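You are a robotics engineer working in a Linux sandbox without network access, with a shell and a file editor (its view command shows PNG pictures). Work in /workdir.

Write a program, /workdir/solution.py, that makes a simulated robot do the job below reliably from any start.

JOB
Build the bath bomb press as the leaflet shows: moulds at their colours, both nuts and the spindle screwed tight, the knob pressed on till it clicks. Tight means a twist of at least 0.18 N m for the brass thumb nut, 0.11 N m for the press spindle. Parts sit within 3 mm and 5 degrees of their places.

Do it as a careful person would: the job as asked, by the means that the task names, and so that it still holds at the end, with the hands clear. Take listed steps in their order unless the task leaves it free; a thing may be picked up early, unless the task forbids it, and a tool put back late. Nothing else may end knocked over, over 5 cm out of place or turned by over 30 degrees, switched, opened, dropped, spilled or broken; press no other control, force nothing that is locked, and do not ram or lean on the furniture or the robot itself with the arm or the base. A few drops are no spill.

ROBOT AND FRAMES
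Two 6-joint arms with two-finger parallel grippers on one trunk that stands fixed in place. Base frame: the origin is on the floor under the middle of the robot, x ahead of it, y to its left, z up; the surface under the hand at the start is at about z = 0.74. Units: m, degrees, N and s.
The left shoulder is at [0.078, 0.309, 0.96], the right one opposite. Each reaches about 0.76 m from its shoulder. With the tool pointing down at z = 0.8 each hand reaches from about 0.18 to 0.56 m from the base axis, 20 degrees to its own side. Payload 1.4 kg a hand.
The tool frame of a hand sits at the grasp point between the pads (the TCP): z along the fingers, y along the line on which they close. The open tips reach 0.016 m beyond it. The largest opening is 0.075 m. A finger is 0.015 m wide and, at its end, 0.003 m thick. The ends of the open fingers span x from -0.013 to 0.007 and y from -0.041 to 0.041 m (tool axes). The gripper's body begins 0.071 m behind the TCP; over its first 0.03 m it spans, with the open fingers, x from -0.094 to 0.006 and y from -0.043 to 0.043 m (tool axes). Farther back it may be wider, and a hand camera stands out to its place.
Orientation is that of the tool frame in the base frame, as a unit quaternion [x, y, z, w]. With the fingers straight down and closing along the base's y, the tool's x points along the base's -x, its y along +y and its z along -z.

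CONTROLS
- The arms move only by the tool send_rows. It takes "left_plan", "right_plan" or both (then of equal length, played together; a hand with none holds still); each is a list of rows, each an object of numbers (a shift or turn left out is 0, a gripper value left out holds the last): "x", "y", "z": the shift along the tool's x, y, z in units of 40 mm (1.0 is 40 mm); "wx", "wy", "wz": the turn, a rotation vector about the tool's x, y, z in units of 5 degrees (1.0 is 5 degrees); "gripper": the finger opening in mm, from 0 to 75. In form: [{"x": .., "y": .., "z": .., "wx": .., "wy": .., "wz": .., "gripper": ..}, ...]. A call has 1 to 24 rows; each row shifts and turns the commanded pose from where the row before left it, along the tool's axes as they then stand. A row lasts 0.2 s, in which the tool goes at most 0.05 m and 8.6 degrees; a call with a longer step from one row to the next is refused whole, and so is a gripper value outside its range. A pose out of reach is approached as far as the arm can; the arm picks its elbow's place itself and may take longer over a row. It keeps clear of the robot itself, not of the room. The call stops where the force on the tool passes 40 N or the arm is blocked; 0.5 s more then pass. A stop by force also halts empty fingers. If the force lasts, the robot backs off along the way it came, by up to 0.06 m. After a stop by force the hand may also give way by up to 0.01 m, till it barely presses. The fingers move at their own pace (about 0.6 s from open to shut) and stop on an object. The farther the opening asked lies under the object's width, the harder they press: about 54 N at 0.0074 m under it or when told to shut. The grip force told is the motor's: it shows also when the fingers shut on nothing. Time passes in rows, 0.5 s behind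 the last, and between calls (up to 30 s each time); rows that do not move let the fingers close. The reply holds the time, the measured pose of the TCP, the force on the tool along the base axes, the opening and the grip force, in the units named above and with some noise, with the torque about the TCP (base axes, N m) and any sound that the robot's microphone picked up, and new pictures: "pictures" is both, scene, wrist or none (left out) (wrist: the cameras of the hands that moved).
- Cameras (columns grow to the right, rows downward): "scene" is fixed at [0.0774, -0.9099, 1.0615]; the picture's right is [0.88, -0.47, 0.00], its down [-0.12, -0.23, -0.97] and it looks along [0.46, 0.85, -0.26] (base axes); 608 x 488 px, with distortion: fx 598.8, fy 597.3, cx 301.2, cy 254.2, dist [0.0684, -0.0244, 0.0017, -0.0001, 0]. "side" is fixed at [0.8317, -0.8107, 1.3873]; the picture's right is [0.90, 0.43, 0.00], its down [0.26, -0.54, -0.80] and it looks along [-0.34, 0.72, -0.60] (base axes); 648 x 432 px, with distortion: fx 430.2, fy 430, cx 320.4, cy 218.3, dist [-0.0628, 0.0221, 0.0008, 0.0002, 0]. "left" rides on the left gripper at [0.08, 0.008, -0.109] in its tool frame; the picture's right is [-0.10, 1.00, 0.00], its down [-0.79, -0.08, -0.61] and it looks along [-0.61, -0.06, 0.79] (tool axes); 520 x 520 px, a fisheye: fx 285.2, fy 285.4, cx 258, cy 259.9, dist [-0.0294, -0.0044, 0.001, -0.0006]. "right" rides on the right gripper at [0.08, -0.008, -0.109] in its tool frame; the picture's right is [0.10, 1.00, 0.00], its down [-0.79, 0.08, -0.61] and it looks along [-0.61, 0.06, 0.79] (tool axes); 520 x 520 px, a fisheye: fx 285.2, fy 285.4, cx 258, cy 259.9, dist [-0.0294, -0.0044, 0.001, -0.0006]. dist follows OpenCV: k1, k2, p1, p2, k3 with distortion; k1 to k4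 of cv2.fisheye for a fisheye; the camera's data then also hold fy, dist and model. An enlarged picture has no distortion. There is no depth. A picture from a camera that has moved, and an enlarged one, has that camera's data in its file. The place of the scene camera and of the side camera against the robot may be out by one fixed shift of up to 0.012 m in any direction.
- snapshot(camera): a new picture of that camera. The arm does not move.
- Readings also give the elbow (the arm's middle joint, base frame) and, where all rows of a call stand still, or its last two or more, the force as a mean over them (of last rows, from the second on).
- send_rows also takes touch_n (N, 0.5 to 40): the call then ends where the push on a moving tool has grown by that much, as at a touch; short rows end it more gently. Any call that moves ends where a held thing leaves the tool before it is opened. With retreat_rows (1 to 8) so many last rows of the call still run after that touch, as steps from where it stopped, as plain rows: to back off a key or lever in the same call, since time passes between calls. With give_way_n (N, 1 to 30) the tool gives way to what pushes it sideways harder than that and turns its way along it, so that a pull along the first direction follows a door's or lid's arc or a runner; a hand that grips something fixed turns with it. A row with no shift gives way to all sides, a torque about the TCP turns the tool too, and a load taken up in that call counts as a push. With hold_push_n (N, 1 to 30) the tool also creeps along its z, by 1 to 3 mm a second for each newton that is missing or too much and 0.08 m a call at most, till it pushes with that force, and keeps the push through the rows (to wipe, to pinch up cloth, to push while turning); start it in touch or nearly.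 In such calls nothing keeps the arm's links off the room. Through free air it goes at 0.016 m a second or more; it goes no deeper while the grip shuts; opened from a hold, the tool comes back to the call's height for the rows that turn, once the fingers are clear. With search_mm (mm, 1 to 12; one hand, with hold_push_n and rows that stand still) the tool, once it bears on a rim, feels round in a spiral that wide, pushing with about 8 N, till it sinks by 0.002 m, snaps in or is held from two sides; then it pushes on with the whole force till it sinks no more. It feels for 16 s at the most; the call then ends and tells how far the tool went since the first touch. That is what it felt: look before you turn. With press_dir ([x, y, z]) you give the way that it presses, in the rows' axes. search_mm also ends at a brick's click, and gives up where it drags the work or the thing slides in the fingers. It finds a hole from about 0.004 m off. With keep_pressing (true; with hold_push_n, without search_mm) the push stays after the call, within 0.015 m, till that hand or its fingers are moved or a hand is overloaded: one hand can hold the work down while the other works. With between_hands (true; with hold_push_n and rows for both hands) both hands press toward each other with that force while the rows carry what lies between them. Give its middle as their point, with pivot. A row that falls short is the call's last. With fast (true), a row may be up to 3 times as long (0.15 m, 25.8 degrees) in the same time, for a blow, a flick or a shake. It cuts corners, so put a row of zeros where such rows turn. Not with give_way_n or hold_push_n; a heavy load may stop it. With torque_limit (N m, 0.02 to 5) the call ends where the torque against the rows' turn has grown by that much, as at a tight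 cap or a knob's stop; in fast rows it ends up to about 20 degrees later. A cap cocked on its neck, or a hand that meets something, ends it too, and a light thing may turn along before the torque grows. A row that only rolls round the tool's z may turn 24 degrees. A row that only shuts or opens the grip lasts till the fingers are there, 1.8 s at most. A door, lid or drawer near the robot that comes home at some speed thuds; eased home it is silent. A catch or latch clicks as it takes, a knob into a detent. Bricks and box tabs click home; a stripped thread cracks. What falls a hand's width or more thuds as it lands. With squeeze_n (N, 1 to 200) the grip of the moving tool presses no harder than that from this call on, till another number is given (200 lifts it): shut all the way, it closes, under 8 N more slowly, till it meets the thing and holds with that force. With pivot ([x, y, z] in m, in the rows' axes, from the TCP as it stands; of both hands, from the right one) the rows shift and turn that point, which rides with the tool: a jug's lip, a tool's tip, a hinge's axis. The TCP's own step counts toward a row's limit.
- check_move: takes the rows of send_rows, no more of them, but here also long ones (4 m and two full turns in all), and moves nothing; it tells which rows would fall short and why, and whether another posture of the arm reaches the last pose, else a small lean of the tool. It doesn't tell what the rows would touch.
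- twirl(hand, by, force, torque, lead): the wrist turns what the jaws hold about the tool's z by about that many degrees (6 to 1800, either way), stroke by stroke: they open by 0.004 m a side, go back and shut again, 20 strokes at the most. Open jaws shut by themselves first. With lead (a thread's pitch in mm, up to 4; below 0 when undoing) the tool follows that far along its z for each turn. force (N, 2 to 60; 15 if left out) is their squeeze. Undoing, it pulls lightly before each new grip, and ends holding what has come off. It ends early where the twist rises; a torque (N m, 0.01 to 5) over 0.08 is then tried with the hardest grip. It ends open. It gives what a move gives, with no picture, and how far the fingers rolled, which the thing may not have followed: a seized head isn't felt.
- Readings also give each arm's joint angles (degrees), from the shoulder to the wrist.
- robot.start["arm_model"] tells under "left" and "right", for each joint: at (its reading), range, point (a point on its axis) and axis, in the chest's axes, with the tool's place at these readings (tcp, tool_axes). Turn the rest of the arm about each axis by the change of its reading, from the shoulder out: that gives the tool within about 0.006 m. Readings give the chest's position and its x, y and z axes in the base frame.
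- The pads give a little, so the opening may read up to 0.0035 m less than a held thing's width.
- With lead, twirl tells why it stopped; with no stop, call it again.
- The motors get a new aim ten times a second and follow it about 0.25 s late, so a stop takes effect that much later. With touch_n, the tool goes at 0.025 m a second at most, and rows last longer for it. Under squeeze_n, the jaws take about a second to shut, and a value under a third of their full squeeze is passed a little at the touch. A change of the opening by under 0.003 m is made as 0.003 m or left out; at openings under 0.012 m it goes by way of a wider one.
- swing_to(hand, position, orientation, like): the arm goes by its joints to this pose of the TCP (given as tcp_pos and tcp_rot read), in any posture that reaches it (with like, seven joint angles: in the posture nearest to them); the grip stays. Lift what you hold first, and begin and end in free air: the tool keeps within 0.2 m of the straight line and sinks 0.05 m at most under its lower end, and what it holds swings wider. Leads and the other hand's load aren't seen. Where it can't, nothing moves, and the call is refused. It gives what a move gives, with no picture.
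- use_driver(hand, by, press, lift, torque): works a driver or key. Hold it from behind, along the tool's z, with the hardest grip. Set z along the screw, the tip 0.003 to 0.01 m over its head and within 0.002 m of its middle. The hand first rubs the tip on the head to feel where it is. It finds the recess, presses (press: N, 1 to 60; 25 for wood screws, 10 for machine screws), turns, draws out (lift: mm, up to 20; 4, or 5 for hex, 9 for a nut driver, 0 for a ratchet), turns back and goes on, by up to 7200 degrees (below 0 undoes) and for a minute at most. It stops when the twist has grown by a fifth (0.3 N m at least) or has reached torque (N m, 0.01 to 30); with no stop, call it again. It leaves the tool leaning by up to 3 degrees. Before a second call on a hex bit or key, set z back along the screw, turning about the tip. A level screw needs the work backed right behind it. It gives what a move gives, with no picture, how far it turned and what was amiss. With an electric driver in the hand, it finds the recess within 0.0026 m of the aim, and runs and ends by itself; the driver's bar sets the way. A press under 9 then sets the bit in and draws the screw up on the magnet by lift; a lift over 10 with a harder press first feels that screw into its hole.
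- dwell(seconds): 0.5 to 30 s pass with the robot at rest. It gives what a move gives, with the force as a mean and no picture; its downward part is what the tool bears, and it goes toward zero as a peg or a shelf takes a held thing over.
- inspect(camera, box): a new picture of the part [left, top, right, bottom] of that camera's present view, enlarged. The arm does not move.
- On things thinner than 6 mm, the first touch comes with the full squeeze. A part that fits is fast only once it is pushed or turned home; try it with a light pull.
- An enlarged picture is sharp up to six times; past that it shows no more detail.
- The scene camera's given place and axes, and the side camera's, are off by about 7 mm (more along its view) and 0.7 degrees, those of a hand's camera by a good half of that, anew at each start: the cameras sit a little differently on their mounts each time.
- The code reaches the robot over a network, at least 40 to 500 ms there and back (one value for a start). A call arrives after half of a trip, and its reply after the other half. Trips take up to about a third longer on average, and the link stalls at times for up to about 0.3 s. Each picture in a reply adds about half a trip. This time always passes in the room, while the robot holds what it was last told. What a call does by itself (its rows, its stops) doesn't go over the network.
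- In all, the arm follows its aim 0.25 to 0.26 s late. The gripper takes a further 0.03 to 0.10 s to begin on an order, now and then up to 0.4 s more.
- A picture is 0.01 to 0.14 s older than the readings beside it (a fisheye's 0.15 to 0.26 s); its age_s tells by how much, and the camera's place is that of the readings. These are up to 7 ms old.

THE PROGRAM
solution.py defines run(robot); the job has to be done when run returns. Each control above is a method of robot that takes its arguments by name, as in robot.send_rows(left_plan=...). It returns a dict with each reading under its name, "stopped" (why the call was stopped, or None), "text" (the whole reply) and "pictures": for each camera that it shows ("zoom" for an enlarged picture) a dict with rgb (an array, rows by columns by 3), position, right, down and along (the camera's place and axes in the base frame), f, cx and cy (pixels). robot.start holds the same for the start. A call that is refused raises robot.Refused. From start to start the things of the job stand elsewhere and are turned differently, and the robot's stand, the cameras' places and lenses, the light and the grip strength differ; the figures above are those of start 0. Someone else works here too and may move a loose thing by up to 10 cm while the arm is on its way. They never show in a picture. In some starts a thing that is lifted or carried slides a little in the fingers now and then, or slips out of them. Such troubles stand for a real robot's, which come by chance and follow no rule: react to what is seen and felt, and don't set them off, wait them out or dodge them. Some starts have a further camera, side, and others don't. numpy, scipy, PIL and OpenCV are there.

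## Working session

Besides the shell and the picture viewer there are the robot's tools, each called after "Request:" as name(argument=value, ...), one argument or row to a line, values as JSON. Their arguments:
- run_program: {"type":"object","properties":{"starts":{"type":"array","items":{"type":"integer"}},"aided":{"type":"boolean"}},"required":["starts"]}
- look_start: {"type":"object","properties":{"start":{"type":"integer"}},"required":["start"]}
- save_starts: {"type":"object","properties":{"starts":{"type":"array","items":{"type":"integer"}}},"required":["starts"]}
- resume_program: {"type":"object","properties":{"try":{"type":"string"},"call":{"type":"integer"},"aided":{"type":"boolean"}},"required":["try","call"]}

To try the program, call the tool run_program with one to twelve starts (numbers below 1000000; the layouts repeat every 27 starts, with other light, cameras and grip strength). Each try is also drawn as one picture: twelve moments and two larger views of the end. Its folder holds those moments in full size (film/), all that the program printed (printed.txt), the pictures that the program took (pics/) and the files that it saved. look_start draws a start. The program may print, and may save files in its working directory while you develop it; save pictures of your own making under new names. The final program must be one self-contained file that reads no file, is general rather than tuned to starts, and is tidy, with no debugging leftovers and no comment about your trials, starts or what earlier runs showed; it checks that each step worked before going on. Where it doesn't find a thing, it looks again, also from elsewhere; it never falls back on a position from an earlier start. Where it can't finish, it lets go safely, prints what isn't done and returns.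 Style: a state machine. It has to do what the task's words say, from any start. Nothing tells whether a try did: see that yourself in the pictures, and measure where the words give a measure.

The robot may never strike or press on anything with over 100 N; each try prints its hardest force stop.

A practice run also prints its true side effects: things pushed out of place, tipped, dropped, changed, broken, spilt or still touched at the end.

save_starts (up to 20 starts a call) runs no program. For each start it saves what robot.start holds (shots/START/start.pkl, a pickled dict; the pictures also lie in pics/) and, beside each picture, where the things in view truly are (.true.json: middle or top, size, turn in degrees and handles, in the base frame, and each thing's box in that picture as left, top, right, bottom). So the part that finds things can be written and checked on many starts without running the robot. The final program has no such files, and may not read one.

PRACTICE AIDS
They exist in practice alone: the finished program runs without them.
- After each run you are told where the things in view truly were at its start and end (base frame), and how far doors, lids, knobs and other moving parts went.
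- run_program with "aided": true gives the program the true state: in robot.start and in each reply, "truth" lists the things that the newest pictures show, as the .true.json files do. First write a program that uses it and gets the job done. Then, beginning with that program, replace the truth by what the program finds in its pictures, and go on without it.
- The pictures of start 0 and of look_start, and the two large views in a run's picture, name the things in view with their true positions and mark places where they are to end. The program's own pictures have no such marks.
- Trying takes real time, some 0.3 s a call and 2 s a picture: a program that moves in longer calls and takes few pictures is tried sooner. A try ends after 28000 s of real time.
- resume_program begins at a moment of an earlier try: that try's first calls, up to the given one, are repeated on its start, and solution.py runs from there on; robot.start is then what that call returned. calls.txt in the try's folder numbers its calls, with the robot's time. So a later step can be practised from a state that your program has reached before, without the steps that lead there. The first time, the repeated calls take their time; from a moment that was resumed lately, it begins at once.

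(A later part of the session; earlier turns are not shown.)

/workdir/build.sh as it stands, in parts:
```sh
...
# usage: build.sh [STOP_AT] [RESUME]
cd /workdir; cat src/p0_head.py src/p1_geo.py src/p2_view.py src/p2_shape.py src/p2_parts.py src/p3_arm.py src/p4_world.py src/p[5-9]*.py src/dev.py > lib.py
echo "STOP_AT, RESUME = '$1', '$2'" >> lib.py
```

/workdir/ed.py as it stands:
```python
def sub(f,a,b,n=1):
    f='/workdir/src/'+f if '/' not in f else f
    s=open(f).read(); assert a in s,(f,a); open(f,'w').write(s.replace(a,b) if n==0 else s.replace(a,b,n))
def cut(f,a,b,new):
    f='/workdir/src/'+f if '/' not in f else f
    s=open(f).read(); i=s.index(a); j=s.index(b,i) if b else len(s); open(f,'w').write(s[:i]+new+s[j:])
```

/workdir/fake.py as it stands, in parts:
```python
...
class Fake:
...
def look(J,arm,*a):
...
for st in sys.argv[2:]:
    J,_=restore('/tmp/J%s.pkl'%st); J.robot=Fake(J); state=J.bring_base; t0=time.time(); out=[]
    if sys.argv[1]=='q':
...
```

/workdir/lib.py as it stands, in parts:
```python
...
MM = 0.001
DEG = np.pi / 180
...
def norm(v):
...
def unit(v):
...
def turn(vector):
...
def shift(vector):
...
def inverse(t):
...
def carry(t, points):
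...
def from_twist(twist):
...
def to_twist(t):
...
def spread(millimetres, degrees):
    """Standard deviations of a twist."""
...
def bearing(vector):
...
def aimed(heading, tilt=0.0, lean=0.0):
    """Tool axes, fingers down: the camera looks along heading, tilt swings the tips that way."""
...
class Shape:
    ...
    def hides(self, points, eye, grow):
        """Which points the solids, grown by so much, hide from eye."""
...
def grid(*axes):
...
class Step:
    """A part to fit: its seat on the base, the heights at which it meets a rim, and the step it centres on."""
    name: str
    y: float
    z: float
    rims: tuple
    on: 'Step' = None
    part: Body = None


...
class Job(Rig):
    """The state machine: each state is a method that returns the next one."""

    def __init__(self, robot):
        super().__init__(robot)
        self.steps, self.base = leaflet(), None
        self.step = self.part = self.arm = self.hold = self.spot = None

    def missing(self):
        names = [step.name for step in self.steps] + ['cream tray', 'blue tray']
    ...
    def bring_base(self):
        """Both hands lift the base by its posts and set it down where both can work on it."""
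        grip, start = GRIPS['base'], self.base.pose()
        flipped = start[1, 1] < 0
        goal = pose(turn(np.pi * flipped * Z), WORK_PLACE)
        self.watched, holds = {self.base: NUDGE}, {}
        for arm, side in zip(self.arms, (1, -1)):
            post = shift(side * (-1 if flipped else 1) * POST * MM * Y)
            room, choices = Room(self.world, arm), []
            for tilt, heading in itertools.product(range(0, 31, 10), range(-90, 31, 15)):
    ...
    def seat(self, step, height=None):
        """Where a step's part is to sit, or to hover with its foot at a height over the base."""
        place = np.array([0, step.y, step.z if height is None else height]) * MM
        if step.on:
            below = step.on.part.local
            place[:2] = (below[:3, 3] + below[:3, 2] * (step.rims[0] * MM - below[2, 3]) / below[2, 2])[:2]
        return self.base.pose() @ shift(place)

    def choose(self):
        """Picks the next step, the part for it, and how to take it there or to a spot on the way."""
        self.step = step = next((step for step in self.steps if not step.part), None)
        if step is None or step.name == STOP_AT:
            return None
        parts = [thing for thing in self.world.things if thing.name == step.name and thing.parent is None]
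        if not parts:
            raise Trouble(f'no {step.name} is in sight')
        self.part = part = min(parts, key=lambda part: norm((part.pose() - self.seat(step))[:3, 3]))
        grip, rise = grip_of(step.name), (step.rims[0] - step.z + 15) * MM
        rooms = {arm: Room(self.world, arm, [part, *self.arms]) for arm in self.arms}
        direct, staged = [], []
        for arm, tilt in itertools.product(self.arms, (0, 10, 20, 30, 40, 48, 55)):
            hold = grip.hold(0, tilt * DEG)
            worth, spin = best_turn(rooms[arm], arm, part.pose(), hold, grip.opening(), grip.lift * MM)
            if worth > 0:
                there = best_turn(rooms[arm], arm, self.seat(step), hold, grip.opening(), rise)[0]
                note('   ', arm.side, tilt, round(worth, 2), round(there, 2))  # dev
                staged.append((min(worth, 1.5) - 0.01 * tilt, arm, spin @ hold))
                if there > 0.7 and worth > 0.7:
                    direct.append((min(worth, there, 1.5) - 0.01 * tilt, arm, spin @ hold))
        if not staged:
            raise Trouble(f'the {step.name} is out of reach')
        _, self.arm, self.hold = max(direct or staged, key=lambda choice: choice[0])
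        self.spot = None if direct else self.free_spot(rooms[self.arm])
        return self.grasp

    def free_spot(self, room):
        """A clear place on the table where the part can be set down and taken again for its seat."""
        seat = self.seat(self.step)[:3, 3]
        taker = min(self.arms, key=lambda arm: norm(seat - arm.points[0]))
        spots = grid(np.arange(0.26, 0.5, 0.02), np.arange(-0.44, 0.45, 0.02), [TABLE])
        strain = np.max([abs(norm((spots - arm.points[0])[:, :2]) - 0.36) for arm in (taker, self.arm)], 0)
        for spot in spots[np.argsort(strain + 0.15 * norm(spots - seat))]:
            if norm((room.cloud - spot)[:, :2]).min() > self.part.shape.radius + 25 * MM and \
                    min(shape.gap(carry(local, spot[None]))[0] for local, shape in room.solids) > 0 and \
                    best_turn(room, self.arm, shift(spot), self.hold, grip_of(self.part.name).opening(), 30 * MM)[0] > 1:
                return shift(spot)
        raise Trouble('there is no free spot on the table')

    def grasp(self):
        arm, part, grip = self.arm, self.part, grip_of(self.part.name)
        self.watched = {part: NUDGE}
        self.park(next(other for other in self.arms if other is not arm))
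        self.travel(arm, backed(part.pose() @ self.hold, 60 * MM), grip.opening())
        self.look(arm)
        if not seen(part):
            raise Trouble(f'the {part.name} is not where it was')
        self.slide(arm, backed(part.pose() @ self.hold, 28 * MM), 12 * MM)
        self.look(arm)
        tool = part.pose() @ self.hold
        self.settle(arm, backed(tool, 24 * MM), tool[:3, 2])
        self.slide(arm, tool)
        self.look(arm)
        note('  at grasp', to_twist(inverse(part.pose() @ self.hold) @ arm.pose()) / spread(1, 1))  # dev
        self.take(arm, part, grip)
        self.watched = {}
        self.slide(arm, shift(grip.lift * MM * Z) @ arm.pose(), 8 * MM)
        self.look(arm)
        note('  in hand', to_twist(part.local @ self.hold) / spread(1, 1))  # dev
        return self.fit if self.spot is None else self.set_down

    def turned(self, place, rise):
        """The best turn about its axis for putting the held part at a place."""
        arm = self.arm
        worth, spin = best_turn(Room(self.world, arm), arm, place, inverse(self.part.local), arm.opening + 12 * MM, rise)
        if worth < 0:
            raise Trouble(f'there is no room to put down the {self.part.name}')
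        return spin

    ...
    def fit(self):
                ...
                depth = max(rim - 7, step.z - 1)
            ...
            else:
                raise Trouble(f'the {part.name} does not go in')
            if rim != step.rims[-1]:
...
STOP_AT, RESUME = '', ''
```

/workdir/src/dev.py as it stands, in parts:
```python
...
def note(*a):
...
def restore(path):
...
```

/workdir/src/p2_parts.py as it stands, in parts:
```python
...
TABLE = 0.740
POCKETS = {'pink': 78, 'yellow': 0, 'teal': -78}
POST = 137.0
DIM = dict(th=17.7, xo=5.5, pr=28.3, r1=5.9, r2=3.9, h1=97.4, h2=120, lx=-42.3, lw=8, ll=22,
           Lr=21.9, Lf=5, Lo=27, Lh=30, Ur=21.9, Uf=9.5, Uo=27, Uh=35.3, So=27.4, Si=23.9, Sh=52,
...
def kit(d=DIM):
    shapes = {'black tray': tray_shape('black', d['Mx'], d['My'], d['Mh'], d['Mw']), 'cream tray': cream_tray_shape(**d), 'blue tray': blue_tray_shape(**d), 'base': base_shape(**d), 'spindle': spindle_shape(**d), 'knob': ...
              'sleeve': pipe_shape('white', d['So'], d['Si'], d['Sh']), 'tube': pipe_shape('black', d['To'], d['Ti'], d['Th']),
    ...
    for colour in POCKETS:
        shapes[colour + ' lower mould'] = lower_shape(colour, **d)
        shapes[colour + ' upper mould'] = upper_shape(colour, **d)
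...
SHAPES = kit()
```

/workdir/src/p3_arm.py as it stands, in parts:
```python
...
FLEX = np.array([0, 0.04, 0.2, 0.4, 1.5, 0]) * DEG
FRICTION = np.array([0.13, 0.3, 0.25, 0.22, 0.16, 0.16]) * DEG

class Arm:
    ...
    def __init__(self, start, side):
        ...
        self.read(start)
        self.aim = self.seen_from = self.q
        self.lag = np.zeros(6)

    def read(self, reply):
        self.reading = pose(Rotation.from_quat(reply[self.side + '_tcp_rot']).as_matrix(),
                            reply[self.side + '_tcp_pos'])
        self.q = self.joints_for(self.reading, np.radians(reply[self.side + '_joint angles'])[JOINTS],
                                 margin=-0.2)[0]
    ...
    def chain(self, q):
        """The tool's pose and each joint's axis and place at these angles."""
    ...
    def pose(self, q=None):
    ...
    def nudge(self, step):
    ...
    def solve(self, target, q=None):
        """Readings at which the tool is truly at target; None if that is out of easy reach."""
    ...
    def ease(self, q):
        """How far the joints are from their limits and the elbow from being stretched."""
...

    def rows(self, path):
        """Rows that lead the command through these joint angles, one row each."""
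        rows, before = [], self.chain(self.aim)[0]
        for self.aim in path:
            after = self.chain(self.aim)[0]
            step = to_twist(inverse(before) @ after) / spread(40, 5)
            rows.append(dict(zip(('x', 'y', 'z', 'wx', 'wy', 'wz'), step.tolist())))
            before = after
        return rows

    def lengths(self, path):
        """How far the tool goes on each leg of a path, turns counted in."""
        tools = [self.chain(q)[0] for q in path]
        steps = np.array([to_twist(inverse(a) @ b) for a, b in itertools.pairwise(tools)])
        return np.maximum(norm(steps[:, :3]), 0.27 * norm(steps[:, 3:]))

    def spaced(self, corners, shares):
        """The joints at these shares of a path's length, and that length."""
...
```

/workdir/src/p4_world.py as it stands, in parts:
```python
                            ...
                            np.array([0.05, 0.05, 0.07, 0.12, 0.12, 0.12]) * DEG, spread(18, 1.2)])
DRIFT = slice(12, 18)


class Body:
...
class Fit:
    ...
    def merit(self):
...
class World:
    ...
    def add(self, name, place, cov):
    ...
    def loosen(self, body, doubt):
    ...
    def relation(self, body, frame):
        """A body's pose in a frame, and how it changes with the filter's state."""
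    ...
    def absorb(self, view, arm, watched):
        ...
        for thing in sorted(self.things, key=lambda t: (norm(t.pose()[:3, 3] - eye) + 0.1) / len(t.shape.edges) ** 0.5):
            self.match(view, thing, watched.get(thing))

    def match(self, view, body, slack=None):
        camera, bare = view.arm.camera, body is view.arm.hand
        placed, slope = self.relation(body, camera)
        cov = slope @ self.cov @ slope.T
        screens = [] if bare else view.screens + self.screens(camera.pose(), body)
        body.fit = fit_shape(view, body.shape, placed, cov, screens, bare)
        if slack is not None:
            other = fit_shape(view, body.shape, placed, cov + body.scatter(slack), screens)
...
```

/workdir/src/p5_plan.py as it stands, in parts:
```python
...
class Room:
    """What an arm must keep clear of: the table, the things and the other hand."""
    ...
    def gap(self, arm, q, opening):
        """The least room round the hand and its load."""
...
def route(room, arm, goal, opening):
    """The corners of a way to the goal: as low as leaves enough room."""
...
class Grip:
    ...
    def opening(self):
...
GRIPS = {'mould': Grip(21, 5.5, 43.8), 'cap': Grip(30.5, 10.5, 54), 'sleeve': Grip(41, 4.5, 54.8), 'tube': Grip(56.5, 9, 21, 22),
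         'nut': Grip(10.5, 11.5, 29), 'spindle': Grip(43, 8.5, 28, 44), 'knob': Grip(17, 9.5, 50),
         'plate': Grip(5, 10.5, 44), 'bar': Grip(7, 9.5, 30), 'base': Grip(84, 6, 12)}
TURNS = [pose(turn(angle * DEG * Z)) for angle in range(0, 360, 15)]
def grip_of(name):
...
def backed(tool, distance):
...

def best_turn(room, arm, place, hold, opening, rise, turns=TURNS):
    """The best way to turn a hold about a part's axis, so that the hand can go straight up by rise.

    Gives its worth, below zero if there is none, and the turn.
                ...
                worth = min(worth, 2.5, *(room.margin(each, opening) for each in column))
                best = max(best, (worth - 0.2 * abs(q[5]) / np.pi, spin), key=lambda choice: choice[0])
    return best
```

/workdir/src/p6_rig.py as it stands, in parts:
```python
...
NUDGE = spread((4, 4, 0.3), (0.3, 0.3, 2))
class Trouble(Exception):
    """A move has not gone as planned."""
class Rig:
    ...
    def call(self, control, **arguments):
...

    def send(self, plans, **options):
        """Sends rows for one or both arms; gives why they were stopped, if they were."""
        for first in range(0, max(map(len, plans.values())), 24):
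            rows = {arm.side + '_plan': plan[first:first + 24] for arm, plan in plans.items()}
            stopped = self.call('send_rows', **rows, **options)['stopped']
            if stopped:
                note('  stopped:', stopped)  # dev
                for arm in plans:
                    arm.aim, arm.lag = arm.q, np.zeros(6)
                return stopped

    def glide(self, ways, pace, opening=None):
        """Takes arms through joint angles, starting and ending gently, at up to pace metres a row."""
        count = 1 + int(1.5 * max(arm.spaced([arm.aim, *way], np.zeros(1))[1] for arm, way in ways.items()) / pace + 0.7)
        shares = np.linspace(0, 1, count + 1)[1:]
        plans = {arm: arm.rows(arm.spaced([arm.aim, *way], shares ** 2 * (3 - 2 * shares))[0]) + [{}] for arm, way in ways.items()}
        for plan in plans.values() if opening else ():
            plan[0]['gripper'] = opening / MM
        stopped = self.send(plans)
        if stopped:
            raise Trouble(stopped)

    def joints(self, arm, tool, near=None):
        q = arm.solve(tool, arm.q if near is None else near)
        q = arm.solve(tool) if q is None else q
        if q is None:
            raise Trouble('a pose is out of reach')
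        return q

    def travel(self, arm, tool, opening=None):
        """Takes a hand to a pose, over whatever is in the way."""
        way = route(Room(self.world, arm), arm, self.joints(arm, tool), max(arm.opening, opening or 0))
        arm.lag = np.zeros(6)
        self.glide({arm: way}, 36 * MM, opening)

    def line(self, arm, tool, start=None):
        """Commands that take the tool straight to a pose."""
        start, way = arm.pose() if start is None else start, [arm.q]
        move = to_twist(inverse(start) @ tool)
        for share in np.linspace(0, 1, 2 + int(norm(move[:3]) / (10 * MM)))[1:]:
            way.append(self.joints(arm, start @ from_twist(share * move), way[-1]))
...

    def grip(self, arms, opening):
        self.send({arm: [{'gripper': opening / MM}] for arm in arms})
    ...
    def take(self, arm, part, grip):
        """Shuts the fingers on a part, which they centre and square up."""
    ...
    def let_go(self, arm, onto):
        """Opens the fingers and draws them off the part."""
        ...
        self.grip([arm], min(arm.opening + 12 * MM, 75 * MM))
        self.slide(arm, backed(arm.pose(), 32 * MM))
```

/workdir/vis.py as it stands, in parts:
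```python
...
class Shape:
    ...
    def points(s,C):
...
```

View /workdir/v/a.png

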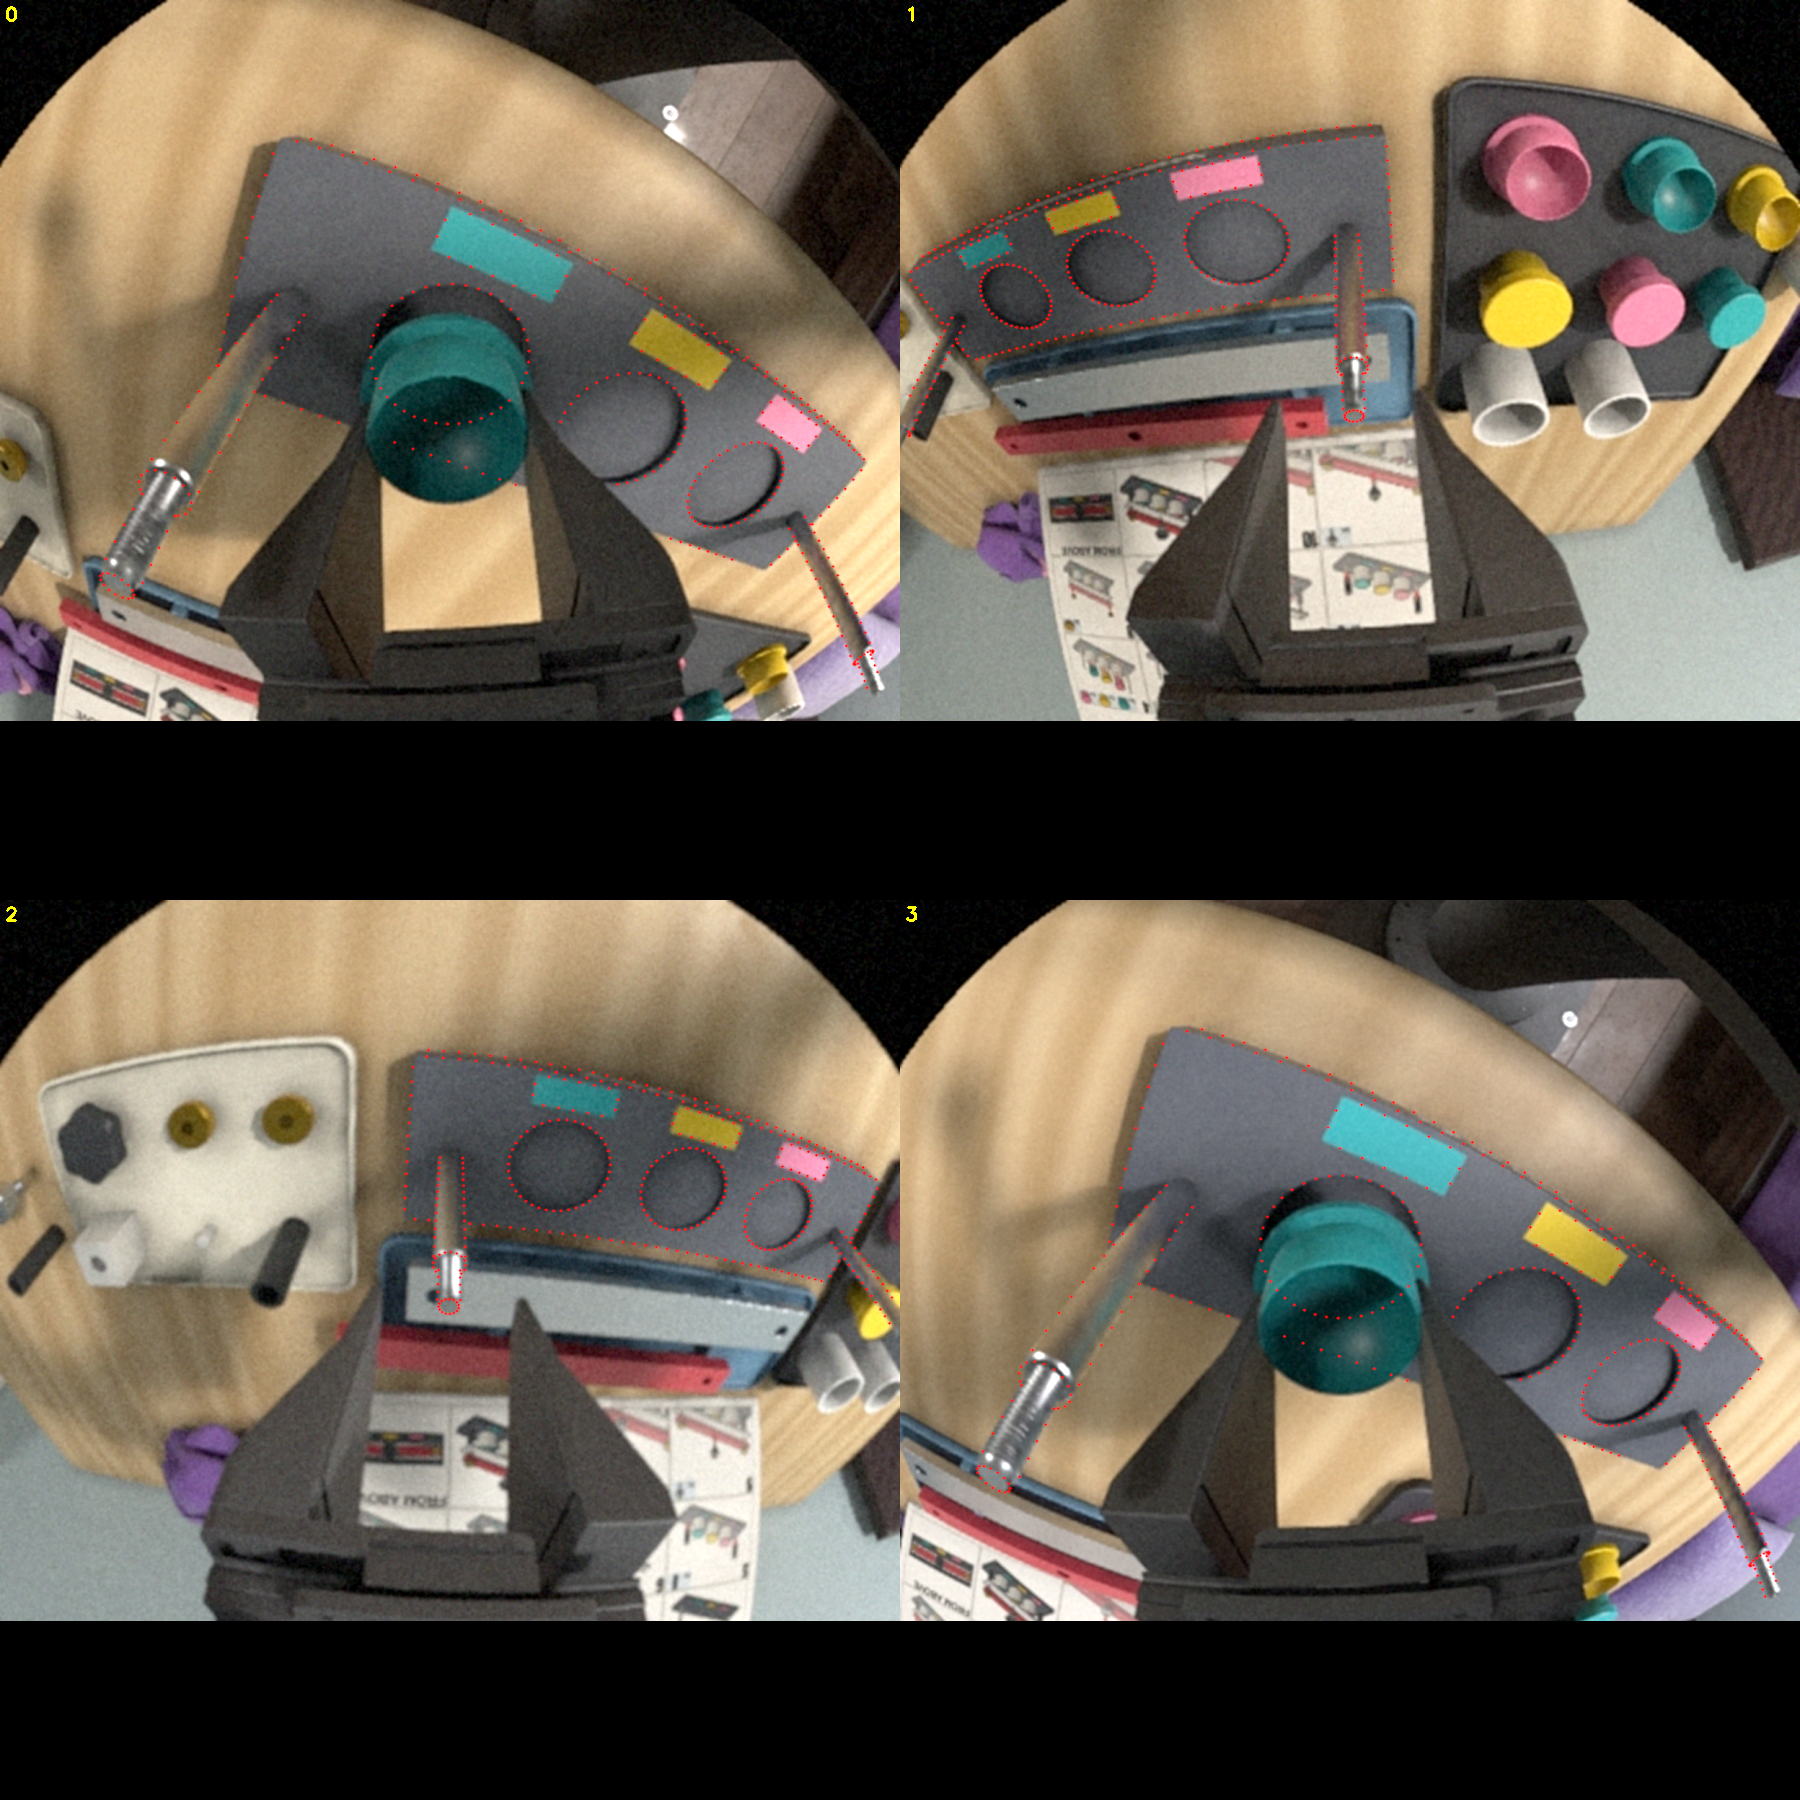

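```bash
cd /workdir; export OMP_NUM_THREADS=1; python - <<'E'
from ed import *
sub('p2_parts.py','th=17.7, xo=5.5','th=16.6, xo=5.3')
sub('p3_arm.py','''        self.aim = self.seen_from = self.q
        self.lag = np.zeros(6)
''','''        self.seen_from = self.q
        self.relax()

    def relax(self):
        """Takes the command to lie where the arm is."""
        self.aim, self.goal, self.sense = self.q, self.q, np.zeros(6)
''')
cut('p3_arm.py','    def rows(self, path):','    def lengths','''    def rows(self, path):
        """Rows that take the joints through these angles, one row each.

        The command (aim) runs ahead of each joint (goal) by its friction, the way that it turns (sense).
        """
        rows, before = [], self.chain(self.aim)[0]
        for q in path:
            sense = np.clip(self.sense + (q - self.goal) / (0.04 * DEG), -1, 1)
            self.aim = self.aim + q - self.goal + FRICTION * (sense - self.sense)
            self.goal, self.sense, after = q, sense, self.chain(self.aim)[0]
            step = to_twist(inverse(before) @ after) / spread(40, 5)
            rows.append(dict(zip(('x', 'y', 'z', 'wx', 'wy', 'wz'), step.tolist())))
            before = after
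        return rows

''')
sub('p3_arm.py','0.27 * norm(steps','0.33 * norm(steps')
sub('p3_arm.py','FRICTION = np.array([0.13, 0.3, 0.25, 0.22, 0.16, 0.16]) * DEG','FRICTION = np.array([0.11, 0.25, 0.21, 0.18, 0.13, 0.13]) * DEG')
sub('p4_world.py','''            self.match(view, thing, watched.get(thing))
''','''            self.match(view, thing, watched.get(thing))
''')
sub('p4_world.py','''        placed, slope = self.relation(body, camera)
        cov = slope''','''        placed, slope = self.relation(body, camera)
        body.fit = None
        if norm(placed[:3, 3]) > SIGHT + body.shape.radius:
            return
        cov = slope''')
sub('p4_world.py','DRIFT = slice(12, 18)\n','DRIFT = slice(12, 18)\nSIGHT = 0.38\n')
cut('p6_rig.py','    def send(self','    def grip(self','''    def send(self, plans, **options):
        """Sends rows for one or both arms; gives why they were stopped, if they were."""
        for first in range(0, max(map(len, plans.values())), 24):
            rows = {arm.side + '_plan': plan[first:first + 24] for arm, plan in plans.items()}
            stopped = self.call('send_rows', **rows, **options)['stopped']
            if stopped:
                note('  stopped:', stopped)  # dev
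                for arm in plans:
                    arm.relax()
                return stopped

    def glide(self, ways, pace, opening=None, free=True):
        """Takes arms through joint angles, starting and ending gently, at up to pace metres a row.

        Where an arm ends in free air, its next move is reckoned from where it has got to.
        """
        length = max(arm.spaced([arm.goal, *way], np.zeros(1))[1] for arm, way in ways.items())
        for count in itertools.count(1):
            speeds = np.minimum(np.minimum(np.arange(count) + 1, count - np.arange(count)) / (1 + pace / (12 * MM)), 1)
            if speeds.sum() * pace >= length:
                break
        shares = speeds.cumsum() / speeds.sum()
        plans = {arm: arm.rows(arm.spaced([arm.goal, *way], shares)[0]) + [{}] for arm, way in ways.items()}
        for plan in plans.values() if opening else ():
            plan[0]['gripper'] = opening / MM
        stopped = self.send(plans)
        if stopped:
            raise Trouble(stopped)
        for arm in ways if free else ():
            arm.goal = arm.q

    def joints(self, arm, tool, near=None):
        q = arm.solve(tool, arm.q if near is None else near)
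        q = arm.solve(tool) if q is None else q
        if q is None:
            raise Trouble('a pose is out of reach')
        return q

    def travel(self, arm, tool, opening=None):
        """Takes a hand to a pose, over whatever is in the way."""
        way = route(Room(self.world, arm), arm, self.joints(arm, tool), max(arm.opening, opening or 0))
        self.glide({arm: way}, 42 * MM, opening)

    def line(self, arm, tool):
        """The joints that take the tool straight to a pose."""
        start, way = arm.pose(arm.goal), [arm.goal]
        move = to_twist(inverse(start) @ tool)
        for share in np.linspace(0, 1, 2 + int(norm(move[:3]) / (10 * MM)))[1:]:
            way.append(self.joints(arm, start @ from_twist(share * move), way[-1]))
        return way[1:]

    def slide(self, arm, tool, pace=10 * MM, free=True):
        self.glide({arm: self.line(arm, tool)}, pace, free=free)

''')
sub('p6_rig.py','''        self.slide(arm, backed(arm.pose(), 32 * MM))''','''        self.slide(arm, backed(arm.pose(), 32 * MM), 14 * MM)''')
E
cat >> src/p5_plan.py <<'E'


def vantage(world, arm, point, distances=(0.17, 0.21, 0.26, 0.32)):
    """A tool pose that gives a hand's camera a near and free view of a point from above."""
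    room, camera = Room(world, arm), arm.camera.local
    screens = [(local, shape) for local, shape in room.solids if shape.gap(carry(local, point[None]))[0] > 3 * MM]
    outward, choices = bearing(point - arm.points[0]), []
    for distance, heading, tilt, across, down in itertools.product(
            distances, range(-90, 91, 30), (-15, 0, 15, 30), (-0.5, 0, 0.5), (-0.7, -0.3)):
        axes = aimed(outward + heading * DEG, tilt * DEG)
        ray = axes @ camera[:3, :3] @ unit(np.array([across, down, 1]))
        cost = distance + 0.2 * (1 + ray[2]) + 0.02 * norm([across, down]) + 1e-4 * abs(heading)
        choices.append((cost, point - distance * ray, axes))
    for _, eye, axes in sorted(choices, key=lambda choice: choice[0]):
        tool = pose(axes, eye - axes @ camera[:3, 3])
        q = arm.solve(tool)
        if q is not None and arm.ease(q) > 4 * DEG and room.gap(arm, q, arm.opening) > 25 * MM and not any(
                shape.hides(carry(local, point[None]), carry(local, eye), 2 * MM)[0] for local, shape in screens):
            return tool
    return None
E
python - <<'E'
from ed import *
sub('p5_plan.py','''def best_turn(room, arm, place, hold, opening, rise, turns=TURNS):
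    """The best way to turn a hold about a part's axis, so that the hand can go straight up by rise.
''','''def turns_of(shape):
    return TURNS if shape.round else TURNS[::12]


def holds_of(name):
    """The ways to hold a part, each with what it costs."""
    grip = grip_of(name)
    if SHAPES[name].round:
        return [(0.01 * tilt, grip.hold(0, tilt * DEG)) for tilt in (0, 10, 20, 30, 40, 48, 55)]
    return [(0.01 * abs(tilt) + 0.02 * abs(lean), grip.hold(-90 * DEG, tilt * DEG, lean * DEG))
            for tilt in (0, -10, -20, 10, 20) for lean in (0, 8, -8, 16, -16, 24, -24, 32, -32)]


def best_turn(room, arm, place, hold, opening, rise, turns, roll=0.0):
    """The best way to turn a hold about a part's axis, so that the hand can go straight up by rise.
''')
sub('p5_plan.py',"worth - 0.2 * abs(q[5]) / np.pi","worth - (2 if roll else 0.07) * abs(q[5] - roll)")
E
cat > src/p7_job.py <<'E'


# ---------------------------------------------------------------- the job

WORK_PLACE = np.array([0.30, 0.0, TABLE + 19 * MM])
# Where the hands look from: x, y, z, heading and tilt.
LOOKOUTS = {'left': [(0.36, 0.22, 0.96, -40, 15), (0.42, 0.12, 0.95, -30, 15), (0.44, 0.08, 0.94, -75, 8),
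                     (0.48, 0.19, 0.94, 0, 15), (0.49, 0.33, 0.94, 0, 15), (0.49, 0.31, 0.93, 45, 12)],
            'right': [(0.42, -0.13, 0.95, 10, 15), (0.44, -0.22, 0.94, 60, 5), (0.48, -0.34, 0.94, 0, 15),
                      (0.46, -0.50, 0.94, -10, 15), (0.49, -0.46, 0.93, -50, 12), (0.55, -0.46, 0.93, 0, 25)]}
REST = {'left': (0.29, 0.42, 0.97, 0, 0), 'right': (0.29, -0.42, 0.97, 0, 0)}


def lookout(x, y, z, heading, tilt):
    return pose(aimed(heading * DEG, tilt * DEG), (x, y, z))


@dataclass
class Step:
    """A part to fit: its seat on the base, the heights at which it meets a rim, and the step it centres on."""
    name: str
    y: float
    z: float
    rims: tuple
    play: float = 1.0
    on: 'Step' = None
    torque: float = 0.0
    part: Body = None


def leaflet():
    lowers = [Step(colour + ' lower mould', y, -5, (0,)) for colour, y in POCKETS.items()][::-1]
    sleeves = [Step('sleeve', lower.y, 0, (25,), on=lower) for lower in lowers]
    uppers = [Step(sleeve.on.name.replace('lower', 'upper'), sleeve.y, 26.2, (52,), on=sleeve) for sleeve in sleeves]
    tubes = [Step('tube', y, 0, (120, 97.4), 0.5) for y in (-POST, POST)]
    plate, bar = Step('plate', 0, 63, (120, 97.4), 0.5), Step('bar', 0, 97.4, (120,), 0.5)
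    nuts = [Step('nut', y, 111.4, (120,), 0.5, torque=0.18) for y in (-POST, POST)]
    spindle = Step('spindle', 0, 76.4, (111.4,), on=bar, torque=0.11)
    return [*lowers, *sleeves, *uppers, *tubes, plate, bar, *nuts, spindle, Step('knob', 0, 127.4, (137.4,), 0.5, spindle)]


class Job(Rig):
    """The state machine: each state is a method that returns the next one."""

    def __init__(self, robot):
        super().__init__(robot)
        self.steps, self.base = leaflet(), None
        self.step = self.part = self.arm = self.hold = self.spot = self.spin = None
        self.eyes = []

    def missing(self):
        names = [step.name for step in self.steps] + ['cream tray', 'blue tray', 'black tray']
        for thing in self.world.things:
            if thing.name in names:
                names.remove(thing.name)
        return names

    def find(self, views):
        for late in (False, True):
            self.world.find([name for name in self.missing() if (name == 'spindle') == late], views)

    def survey(self):
        self.base = self.world.add('base', shift((0.47, -0.08, WORK_PLACE[2])), np.diag(spread((15, 45, 0.1), (0.05, 0.05, 4)) ** 2))
        views = []
        for places in zip(*(LOOKOUTS[arm.side] for arm in self.arms)):
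            self.glide({arm: [self.joints(arm, lookout(*place))] for arm, place in zip(self.arms, places)}, 42 * MM)
            views.append(self.look(self.right))
            if len(views) == 1 and not seen(self.base):
                self.base.nudge(np.append(np.zeros(3), np.pi * Z))
                views = [self.look(self.right)]
            views.append(self.look(self.left))
        self.find(views)
        note('missing', self.missing())  # dev
        return self.bring_base

    def other(self, arm):
        return self.right if arm is self.left else self.left

    def park(self, arm):
        if norm((arm.pose() - lookout(*REST[arm.side]))[:3, 3]) > 20 * MM:
            self.travel(arm, lookout(*REST[arm.side]))

    def bring_base(self):
        """Both hands lift the base by its posts and set it down where both can work on it."""
        grip, start = GRIPS['base'], self.base.pose()
        flipped = start[1, 1] < 0
        goal = pose(turn(np.pi * flipped * Z), WORK_PLACE)
        self.watched, holds = {self.base: NUDGE}, {}
        for arm, side in zip(self.arms, (1, -1)):
            post = shift(side * (-1 if flipped else 1) * POST * MM * Y)
            room, choices = Room(self.world, arm), []
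            for tilt, heading in itertools.product(range(0, 31, 10), range(-90, 31, 15)):
                hold = post @ pose(turn(np.pi * flipped * Z)) @ grip.hold(side * heading * DEG, tilt * DEG)
                worth = min(best_turn(room, arm, place, hold, 40 * MM, 45 * MM, TURNS[:1])[0] for place in (start, goal))
                choices.append((worth - 0.02 * tilt - 0.004 * abs(heading), tilt, heading, hold))
            best = max(choices, key=lambda choice: choice[0])
            note('  post', arm.side, best[:3])  # dev
            holds[arm] = best[3]
            self.travel(arm, backed(self.base.pose() @ holds[arm], 60 * MM), 40 * MM)
            self.look(arm)
        for _ in range(2):
            self.glide({arm: self.line(arm, self.base.pose() @ holds[arm]) for arm in self.arms}, 12 * MM)
            for arm in self.arms:
                self.look(arm)
        self.grip(self.arms, 0)
        note('  posts', [arm.opening for arm in self.arms])  # dev
        start = self.base.pose()
        holds = {arm: inverse(start) @ arm.pose() for arm in self.arms}
        near = pose(goal[:3, :3], (goal[0, 3], start[1, 3], goal[2, 3]))
        for place in shift(35 * MM * Z) @ start, shift(35 * MM * Z) @ near, shift(35 * MM * Z) @ goal, goal:
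            self.glide({arm: self.line(arm, place @ holds[arm]) for arm in self.arms}, 15 * MM, free=False)
        self.base.local = goal
        self.world.loosen(self.base, spread((5, 5, 0.3), (0.1, 0.1, 2)))
        self.grip(self.arms, 40 * MM)
        self.glide({arm: self.line(arm, backed(arm.pose(), 70 * MM)) for arm in self.arms}, 18 * MM)
        for arm in self.arms:
            self.look(arm)
        note('  base', self.base.local[:3, 3] / MM, bearing(self.base.local[:, 0]) / DEG)  # dev
        return self.choose

    def seat(self, step, height=None):
        """Where a step's part is to sit, or to hover with its foot at a height over the base."""
        place = np.array([0, step.y, step.z if height is None else height]) * MM
        if step.on:
            below = step.on.part.local
            place[:2] = (below[:3, 3] + below[:3, 2] * (step.rims[0] * MM - below[2, 3]) / below[2, 2])[:2]
        return self.base.pose() @ shift(place)

    def choose(self):
        """Picks the next step, the part for it, and how to take it there or to a spot on the way."""
        self.step = step = next((step for step in self.steps if not step.part and not skipped(step)), None)
        if step is None or step.name == STOP_AT:
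            return None
        parts = [thing for thing in self.world.things if thing.name == step.name and thing.parent is None]
        if not parts:
            raise Trouble(f'no {step.name} is in sight')
        self.part = part = min(parts, key=lambda part: norm((part.pose() - self.seat(step))[:3, 3]))
        grip, rise, turns = grip_of(step.name), (step.rims[0] - step.z + 15) * MM, turns_of(part.shape)
        rooms = {arm: Room(self.world, arm, [part, *self.arms]) for arm in self.arms}
        direct, staged = [], []
        for arm, (cost, hold) in itertools.product(self.arms, holds_of(step.name)):
            worth, spin = best_turn(rooms[arm], arm, part.pose(), hold, grip.opening(), grip.lift * MM, turns)
            if worth > 0:
                there = self.worth_at_seat(rooms[arm], arm, hold)
                note('   ', arm.side, round(cost, 2), round(worth, 2), round(there, 2))  # dev
                staged.append((min(worth, 1.5) - cost, arm, spin @ hold))
                if there > 0.7 and worth > 0.7:
                    direct.append((min(worth, there, 1.5) - cost, arm, spin @ hold))
        if not staged:
            raise Trouble(f'the {step.name} is out of reach')
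        _, self.arm, self.hold = max(direct or staged, key=lambda choice: choice[0])
        self.spot = None if direct else self.free_spot(rooms[self.arm])
        return self.grasp

    def worth_at_seat(self, room, arm, hold):
        step, grip = self.step, grip_of(self.step.name)
        rise = (step.rims[0] - step.z + 15) * MM
        if not step.torque:
            return best_turn(room, arm, self.seat(step), hold, grip.opening(), rise, turns_of(self.part.shape))[0]
        if hold[2, 2] > -0.999:
            return -1
        outward = bearing(self.base.pose()[:3, :3].T @ (self.seat(step)[:3, 3] - arm.points[0]))
        return min(best_turn(room, arm, self.seat(step), hold, grip.opening(), rise, [pose(turn((outward + angle * DEG) * Z))])[0]
                   for angle in (-90, 0, 90))

    def free_spot(self, room):
        """A clear place on the table where the part can be set down and taken again for its seat."""
        seat = self.seat(self.step)[:3, 3]
        taker = min(self.arms, key=lambda arm: norm(seat - arm.points[0]))
        spots = grid(np.arange(0.26, 0.5, 0.02), np.arange(-0.44, 0.45, 0.02), [TABLE])
        strain = np.max([abs(norm((spots - arm.points[0])[:, :2]) - 0.36) for arm in (taker, self.arm)], 0)
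        for spot in spots[np.argsort(strain + 0.15 * norm(spots - seat))]:
            if norm((room.cloud - spot)[:, :2]).min() > self.part.shape.radius + 25 * MM and \
                    min(shape.gap(carry(local, spot[None]))[0] for local, shape in room.solids) > 0 and \
                    best_turn(room, self.arm, shift(spot), self.hold, grip_of(self.part.name).opening(), 30 * MM, turns_of(self.part.shape))[0] > 1:
                return shift(spot)
        raise Trouble('there is no free spot on the table')

    def grasp(self):
        arm, part, grip = self.arm, self.part, grip_of(self.part.name)
        self.watched = {part: NUDGE}
        self.park(self.other(arm))
        self.travel(arm, backed(part.pose() @ self.hold, 60 * MM), grip.opening())
        for distance in 25, 0, 0, 0:
            self.look(arm)
            if not seen(part):
                raise Trouble(f'the {part.name} is not where it was')
            miss = to_twist(inverse(part.pose() @ self.hold) @ arm.pose()) / spread(1, 1)
            note('  at grasp', miss)  # dev
            if (abs(miss[:3]) < (2, 2, 1.5)).all():
                break
            self.slide(arm, backed(part.pose() @ self.hold, distance * MM))
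        self.take(arm, part, grip)
        self.watched = {}
        self.slide(arm, shift(grip.lift * MM * Z) @ arm.pose())
        self.look(arm)
        note('  in hand', to_twist(part.local @ self.hold) / spread(1, 1))  # dev
        return self.bring if self.spot is None else self.set_down

    def turned(self, place, rise, roll=0.0):
        """The best turn about its axis for putting the held part at a place."""
        arm, part = self.arm, self.part
        worth, spin = best_turn(Room(self.world, arm), arm, place, inverse(part.local), arm.opening + 12 * MM, rise, turns_of(part.shape), roll)
        if spin is None:
            raise Trouble(f'there is no room to put down the {part.name}')
        return spin

    def set_down(self):
        arm, part = self.arm, self.part
        place = self.spot @ self.turned(self.spot, 30 * MM)
        self.travel(arm, shift(25 * MM * Z) @ place @ inverse(part.local))
        self.look(arm)
        self.slide(arm, shift(5 * MM * Z) @ place @ inverse(part.local))
        self.slide(arm, shift(-2 * MM * Z) @ place @ inverse(part.local), 3 * MM, free=False)
        note('  set down', to_twist(inverse(place) @ part.pose()) / spread(1, 1))  # dev
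        self.let_go(arm, None)
        self.look(arm)
        return self.choose

    def tool(self, height, aside=np.zeros(6)):
        """The tool's pose with the held part over its seat, its foot at a height over the base."""
        return self.seat(self.step, height) @ from_twist(aside) @ self.spin @ inverse(self.part.local)

    def off(self, height=0):
        """The held part's twist from that place."""
        return to_twist(inverse(self.seat(self.step, height)) @ self.part.pose() @ inverse(self.spin))

    def watch(self):
        for arm in self.eyes:
            self.look(arm)

    def bring(self):
        """Holds the part over its seat; the other hand looks on where the part hides it."""
        arm, step = self.arm, self.step
        self.spin = self.turned(self.seat(step), (step.rims[0] - step.z + 15) * MM, -100 * DEG if step.torque else 0)
        self.watched, self.eyes = {self.base: NUDGE}, [arm]
        self.travel(arm, self.tool(step.rims[0] + 15))
        self.look(arm)
        if not self.part.shape.round:
            helper = self.other(arm)
            end = min((carry(self.part.pose(), np.array([0, y, 0]) * MM) for y in (-POST, POST)), key=lambda end: norm(end - helper.points[0]))
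            self.travel(helper, vantage(self.world, helper, end))
            self.look(helper)
            self.eyes.append(helper)
        return self.enter

    def align(self, height, play, aside=np.zeros(6)):
        """Nudges the hovering part till its holes or its foot lie true over the seat."""
        reach = 0 if self.part.shape.round else POST * MM
        for attempt in range(6):
            miss = self.off(height) - aside
            note('    align', miss / spread(1, 1))  # dev
            if norm([abs(miss[0]) + reach * abs(miss[5]), miss[1]]) < play * MM and abs(miss[2]) < 1.5 * MM:
                break
            kept = miss * (0, 0, 0, 1, reach == 0, reach == 0) * (attempt > 0 and norm(miss[3:5]) < 1 * DEG)
            self.slide(self.arm, self.tool(height, aside + kept), 6 * MM)

    def enter(self):
        arm, part, step = self.arm, self.part, self.step
        for rim in step.rims:
            play = step.play if rim == step.rims[-1] else 1.2
            for attempt in range(8):
                self.align(rim + 3, 2 * play)
                self.watch()
                self.align(rim + 3, play)
                depth = max(rim - 5, step.z - 1)
                self.slide(arm, self.tool(depth, self.off() * (0, 0, 0, 1, 1, part.shape.round)), 3 * MM, free=False)
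                note('  felt', self.off(rim) / spread(1, 1))  # dev
                self.watch()
                note('  entered', self.off(rim) / spread(1, 1))  # dev
                if self.off(rim)[2] < -2.5 * MM or (step.torque or step.name == 'knob') and rim == step.rims[-1]:
                    break
                self.slide(arm, self.tool(rim + 3))
            else:
                raise Trouble(f'the {part.name} does not go in')
        return self.screw if step.torque else self.press if step.name == 'knob' else self.lower

    def lower(self):
        self.slide(self.arm, self.tool(self.step.z - 1), 8 * MM, free=False)
        self.watch()
        note('  seated', self.off(self.step.z) / spread(1, 1))  # dev
        return self.release

    def screw(self):
        raise Trouble('not yet')

    def press(self):
        raise Trouble('not yet')

    def release(self):
        self.watched = {self.base: NUDGE, self.part: NUDGE}
        self.let_go(self.arm, self.base)
        self.watch()
        note('  left', self.off(self.step.z) / spread(1, 1))  # dev
        self.step.part = self.part
        return self.choose


def seen(thing):
    return thing.fit is not None and thing.fit.merit() > 0.45
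E
cat >> src/dev.py <<'E'
SKIP = ()
def skipped(step): return any(s in step.name for s in SKIP)
E
python - <<'E'
from ed import *
sub('./fake.py',"J,_=restore('/tmp/J%s.pkl'%st); J.robot=Fake(J);","J,_=restore('/tmp/J%s.pkl'%st); J.robot=Fake(J); Job.screw=Job.press=Job.lower;")
E
./build.sh; (python t5.py 27 28 29 32 33 36 > /tmp/a.txt & python t5.py 41 43 46 49 51 52 > /tmp/b.txt; wait); cat /tmp/a.txt /tmp/b.txt
```

```text
27 41s 0s [] [] cream t [ 521 -370  739] 0; blue tr [618 -70 740] 0; knob [ 482 -429  742] 1; black t [533 279 741] 1; spindle [ 603 -501  739] 1
28 71s 75s ['spindle'] [] cream t [ 521 -421  740] 0; blue tr [ 621 -121  740] 3; knob [ 482 -480  743] 0; black t [523 201 739] 1; bar [-3  0 13] 2; spindle [686 161 753] 90
29 63s 0s [] [] bar [ 2  1 10] 2; cream t [ 521 -371  739] 0; blue tr [621 -70 739] 3; black t [544 251 743] 1; knob [ 472 -508  739] 8; spindle [ 591 -441  743] 0
32 68s 0s [] [] yellow  [-5 -2 -2] 1; teal up [-6 -1 -2] 1; cream t [ 522 -469  739] 0; blue tr [ 618 -169  740] 1; knob [ 484 -529  743] 0; black t [542 148 740] 1; spindle [ 597 -550  743] 0
33 40s 0s [] [] cream t [ 521 -319  739] 0; blue tr [619 -20 740] 0; knob [ 482 -379  742] 0; black t [543 300 741] 0; spindle [ 586 -418  743] 0
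36 71s 15s ['tube'] [] cream t [ 519 -371  740] 0; blue tr [618 -71 741] 1; knob [ 467 -510  740] 1; black t [542 260 743] 0; spindle [ 551 -491  739] 0; tube [-28 -12  12] 78
41 74s 0s [] [] cream t [ 522 -371  738] 1; blue tr [617 -71 740] 1; knob [ 500 -536  737] 0; black t [545 250 741] 0; spindle [ 563 -436  745] 0
43 71s 0s [] [] cream t [ 520 -370  740] 0; blue tr [620 -69 741] 3; knob [ 482 -429  742] 1; black t [544 249 742] 0; spindle [ 504 -516  740] 0
46 61s 52s ['spindle'] ['spindle'] blue tr [ 618 -119  740] 0; cream t [ 511 -446  739] 0; black t [546 209 742] 0; knob [ 470 -503  746] 5
49 56s 0s [] [] cream t [ 520 -471  739] 0; blue tr [ 620 -170  740] 3; black t [544 149 741] 1; knob [ 478 -559  741] 17; spindle [ 495 -620  740] 0
51 60s 0s [] [] cream t [ 518 -370  738] 0; blue tr [616 -70 738] 0; black t [546 251 741] 0; knob [ 456 -462  741] 5; spindle [ 539 -458  745] 5
52 56s 0s [] [] sleeve [ 4 -3 -2] 1; pink up [ 4 -2 -3] 1; cream t [ 519 -470  740] 0; blue tr [ 614 -171  742] 2; knob [ 476 -610  740] 1; black t [539 160 741] 0; spindle [ 577 -571  744] 0
```

```bash
cd /workdir; export OMP_NUM_THREADS=1; (python fake.py q 27 29 32 33 > /tmp/a.txt 2>&1 & python fake.py q 41 43 49 52 > /tmp/b.txt 2>&1; wait); cat /tmp/a.txt /tmp/b.txt
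```

```text
27 cpu 21 robot 379s looks 118 tlo:l0 ylo:l0 plo:l0 sle:l30 sle:l30 sle:l55> sle:l0 tup:l0 yup:l0 pup:l0 tub:r30 tub:r30 TROUBLE the plate is out of reach
29 cpu 25 robot 439s looks 132 tlo:l0 ylo:l0 plo:l0 sle:l30 sle:l30 sle:l48 tup:l0 yup:l0 pup:l0 tub:r30 tub:r30 pla:r8 TROUBLE the bar is out of reach
32 cpu 29 robot 358s looks 112 tlo:l0 ylo:l0 plo:l0 sle:l40 sle:l30 sle:l40 tup:l0 yup:l20 pup:l0 tub:r30 tub:r30 TROUBLE the plate is out of reach
33 cpu 31 robot 397s looks 119 tlo:l0 ylo:l0 plo:l0 sle:l30 sle:l30 sle:l48> sle:l0 tup:l0 yup:l0 pup:l0 tub:r30 tub:r30 TROUBLE the plate is out of reach
41 cpu 19 robot 356s looks 112 tlo:l0 ylo:l0 plo:l0 sle:l30 sle:l30 sle:l40 tup:l0 yup:l0 pup:l0 tub:r30 tub:r30 TROUBLE there is no free spot on the table
43 cpu 26 robot 367s looks 114 tlo:l0 ylo:l0 plo:l0 sle:l30 sle:l30 sle:l0 tup:l0 yup:l0 pup:l0 tub:r30 tub:r30 TROUBLE there is no free spot on the table
49 cpu 30 robot 379s looks 114 tlo:l0 ylo:l0 plo:l0 sle:l40 sle:l30 sle:l40 tup:l0 yup:l20 pup:l0 tub:r30 tub:r30 TROUBLE there is no free spot on the table
52 cpu 26 robot 395s looks 120 tlo:l0 ylo:l0 plo:l0 sle:l30 sle:l30 sle:l55> sle:l0 tup:l0 yup:l0 pup:l0 tub:r30 tub:r30 TROUBLE the plate is out of reach
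```

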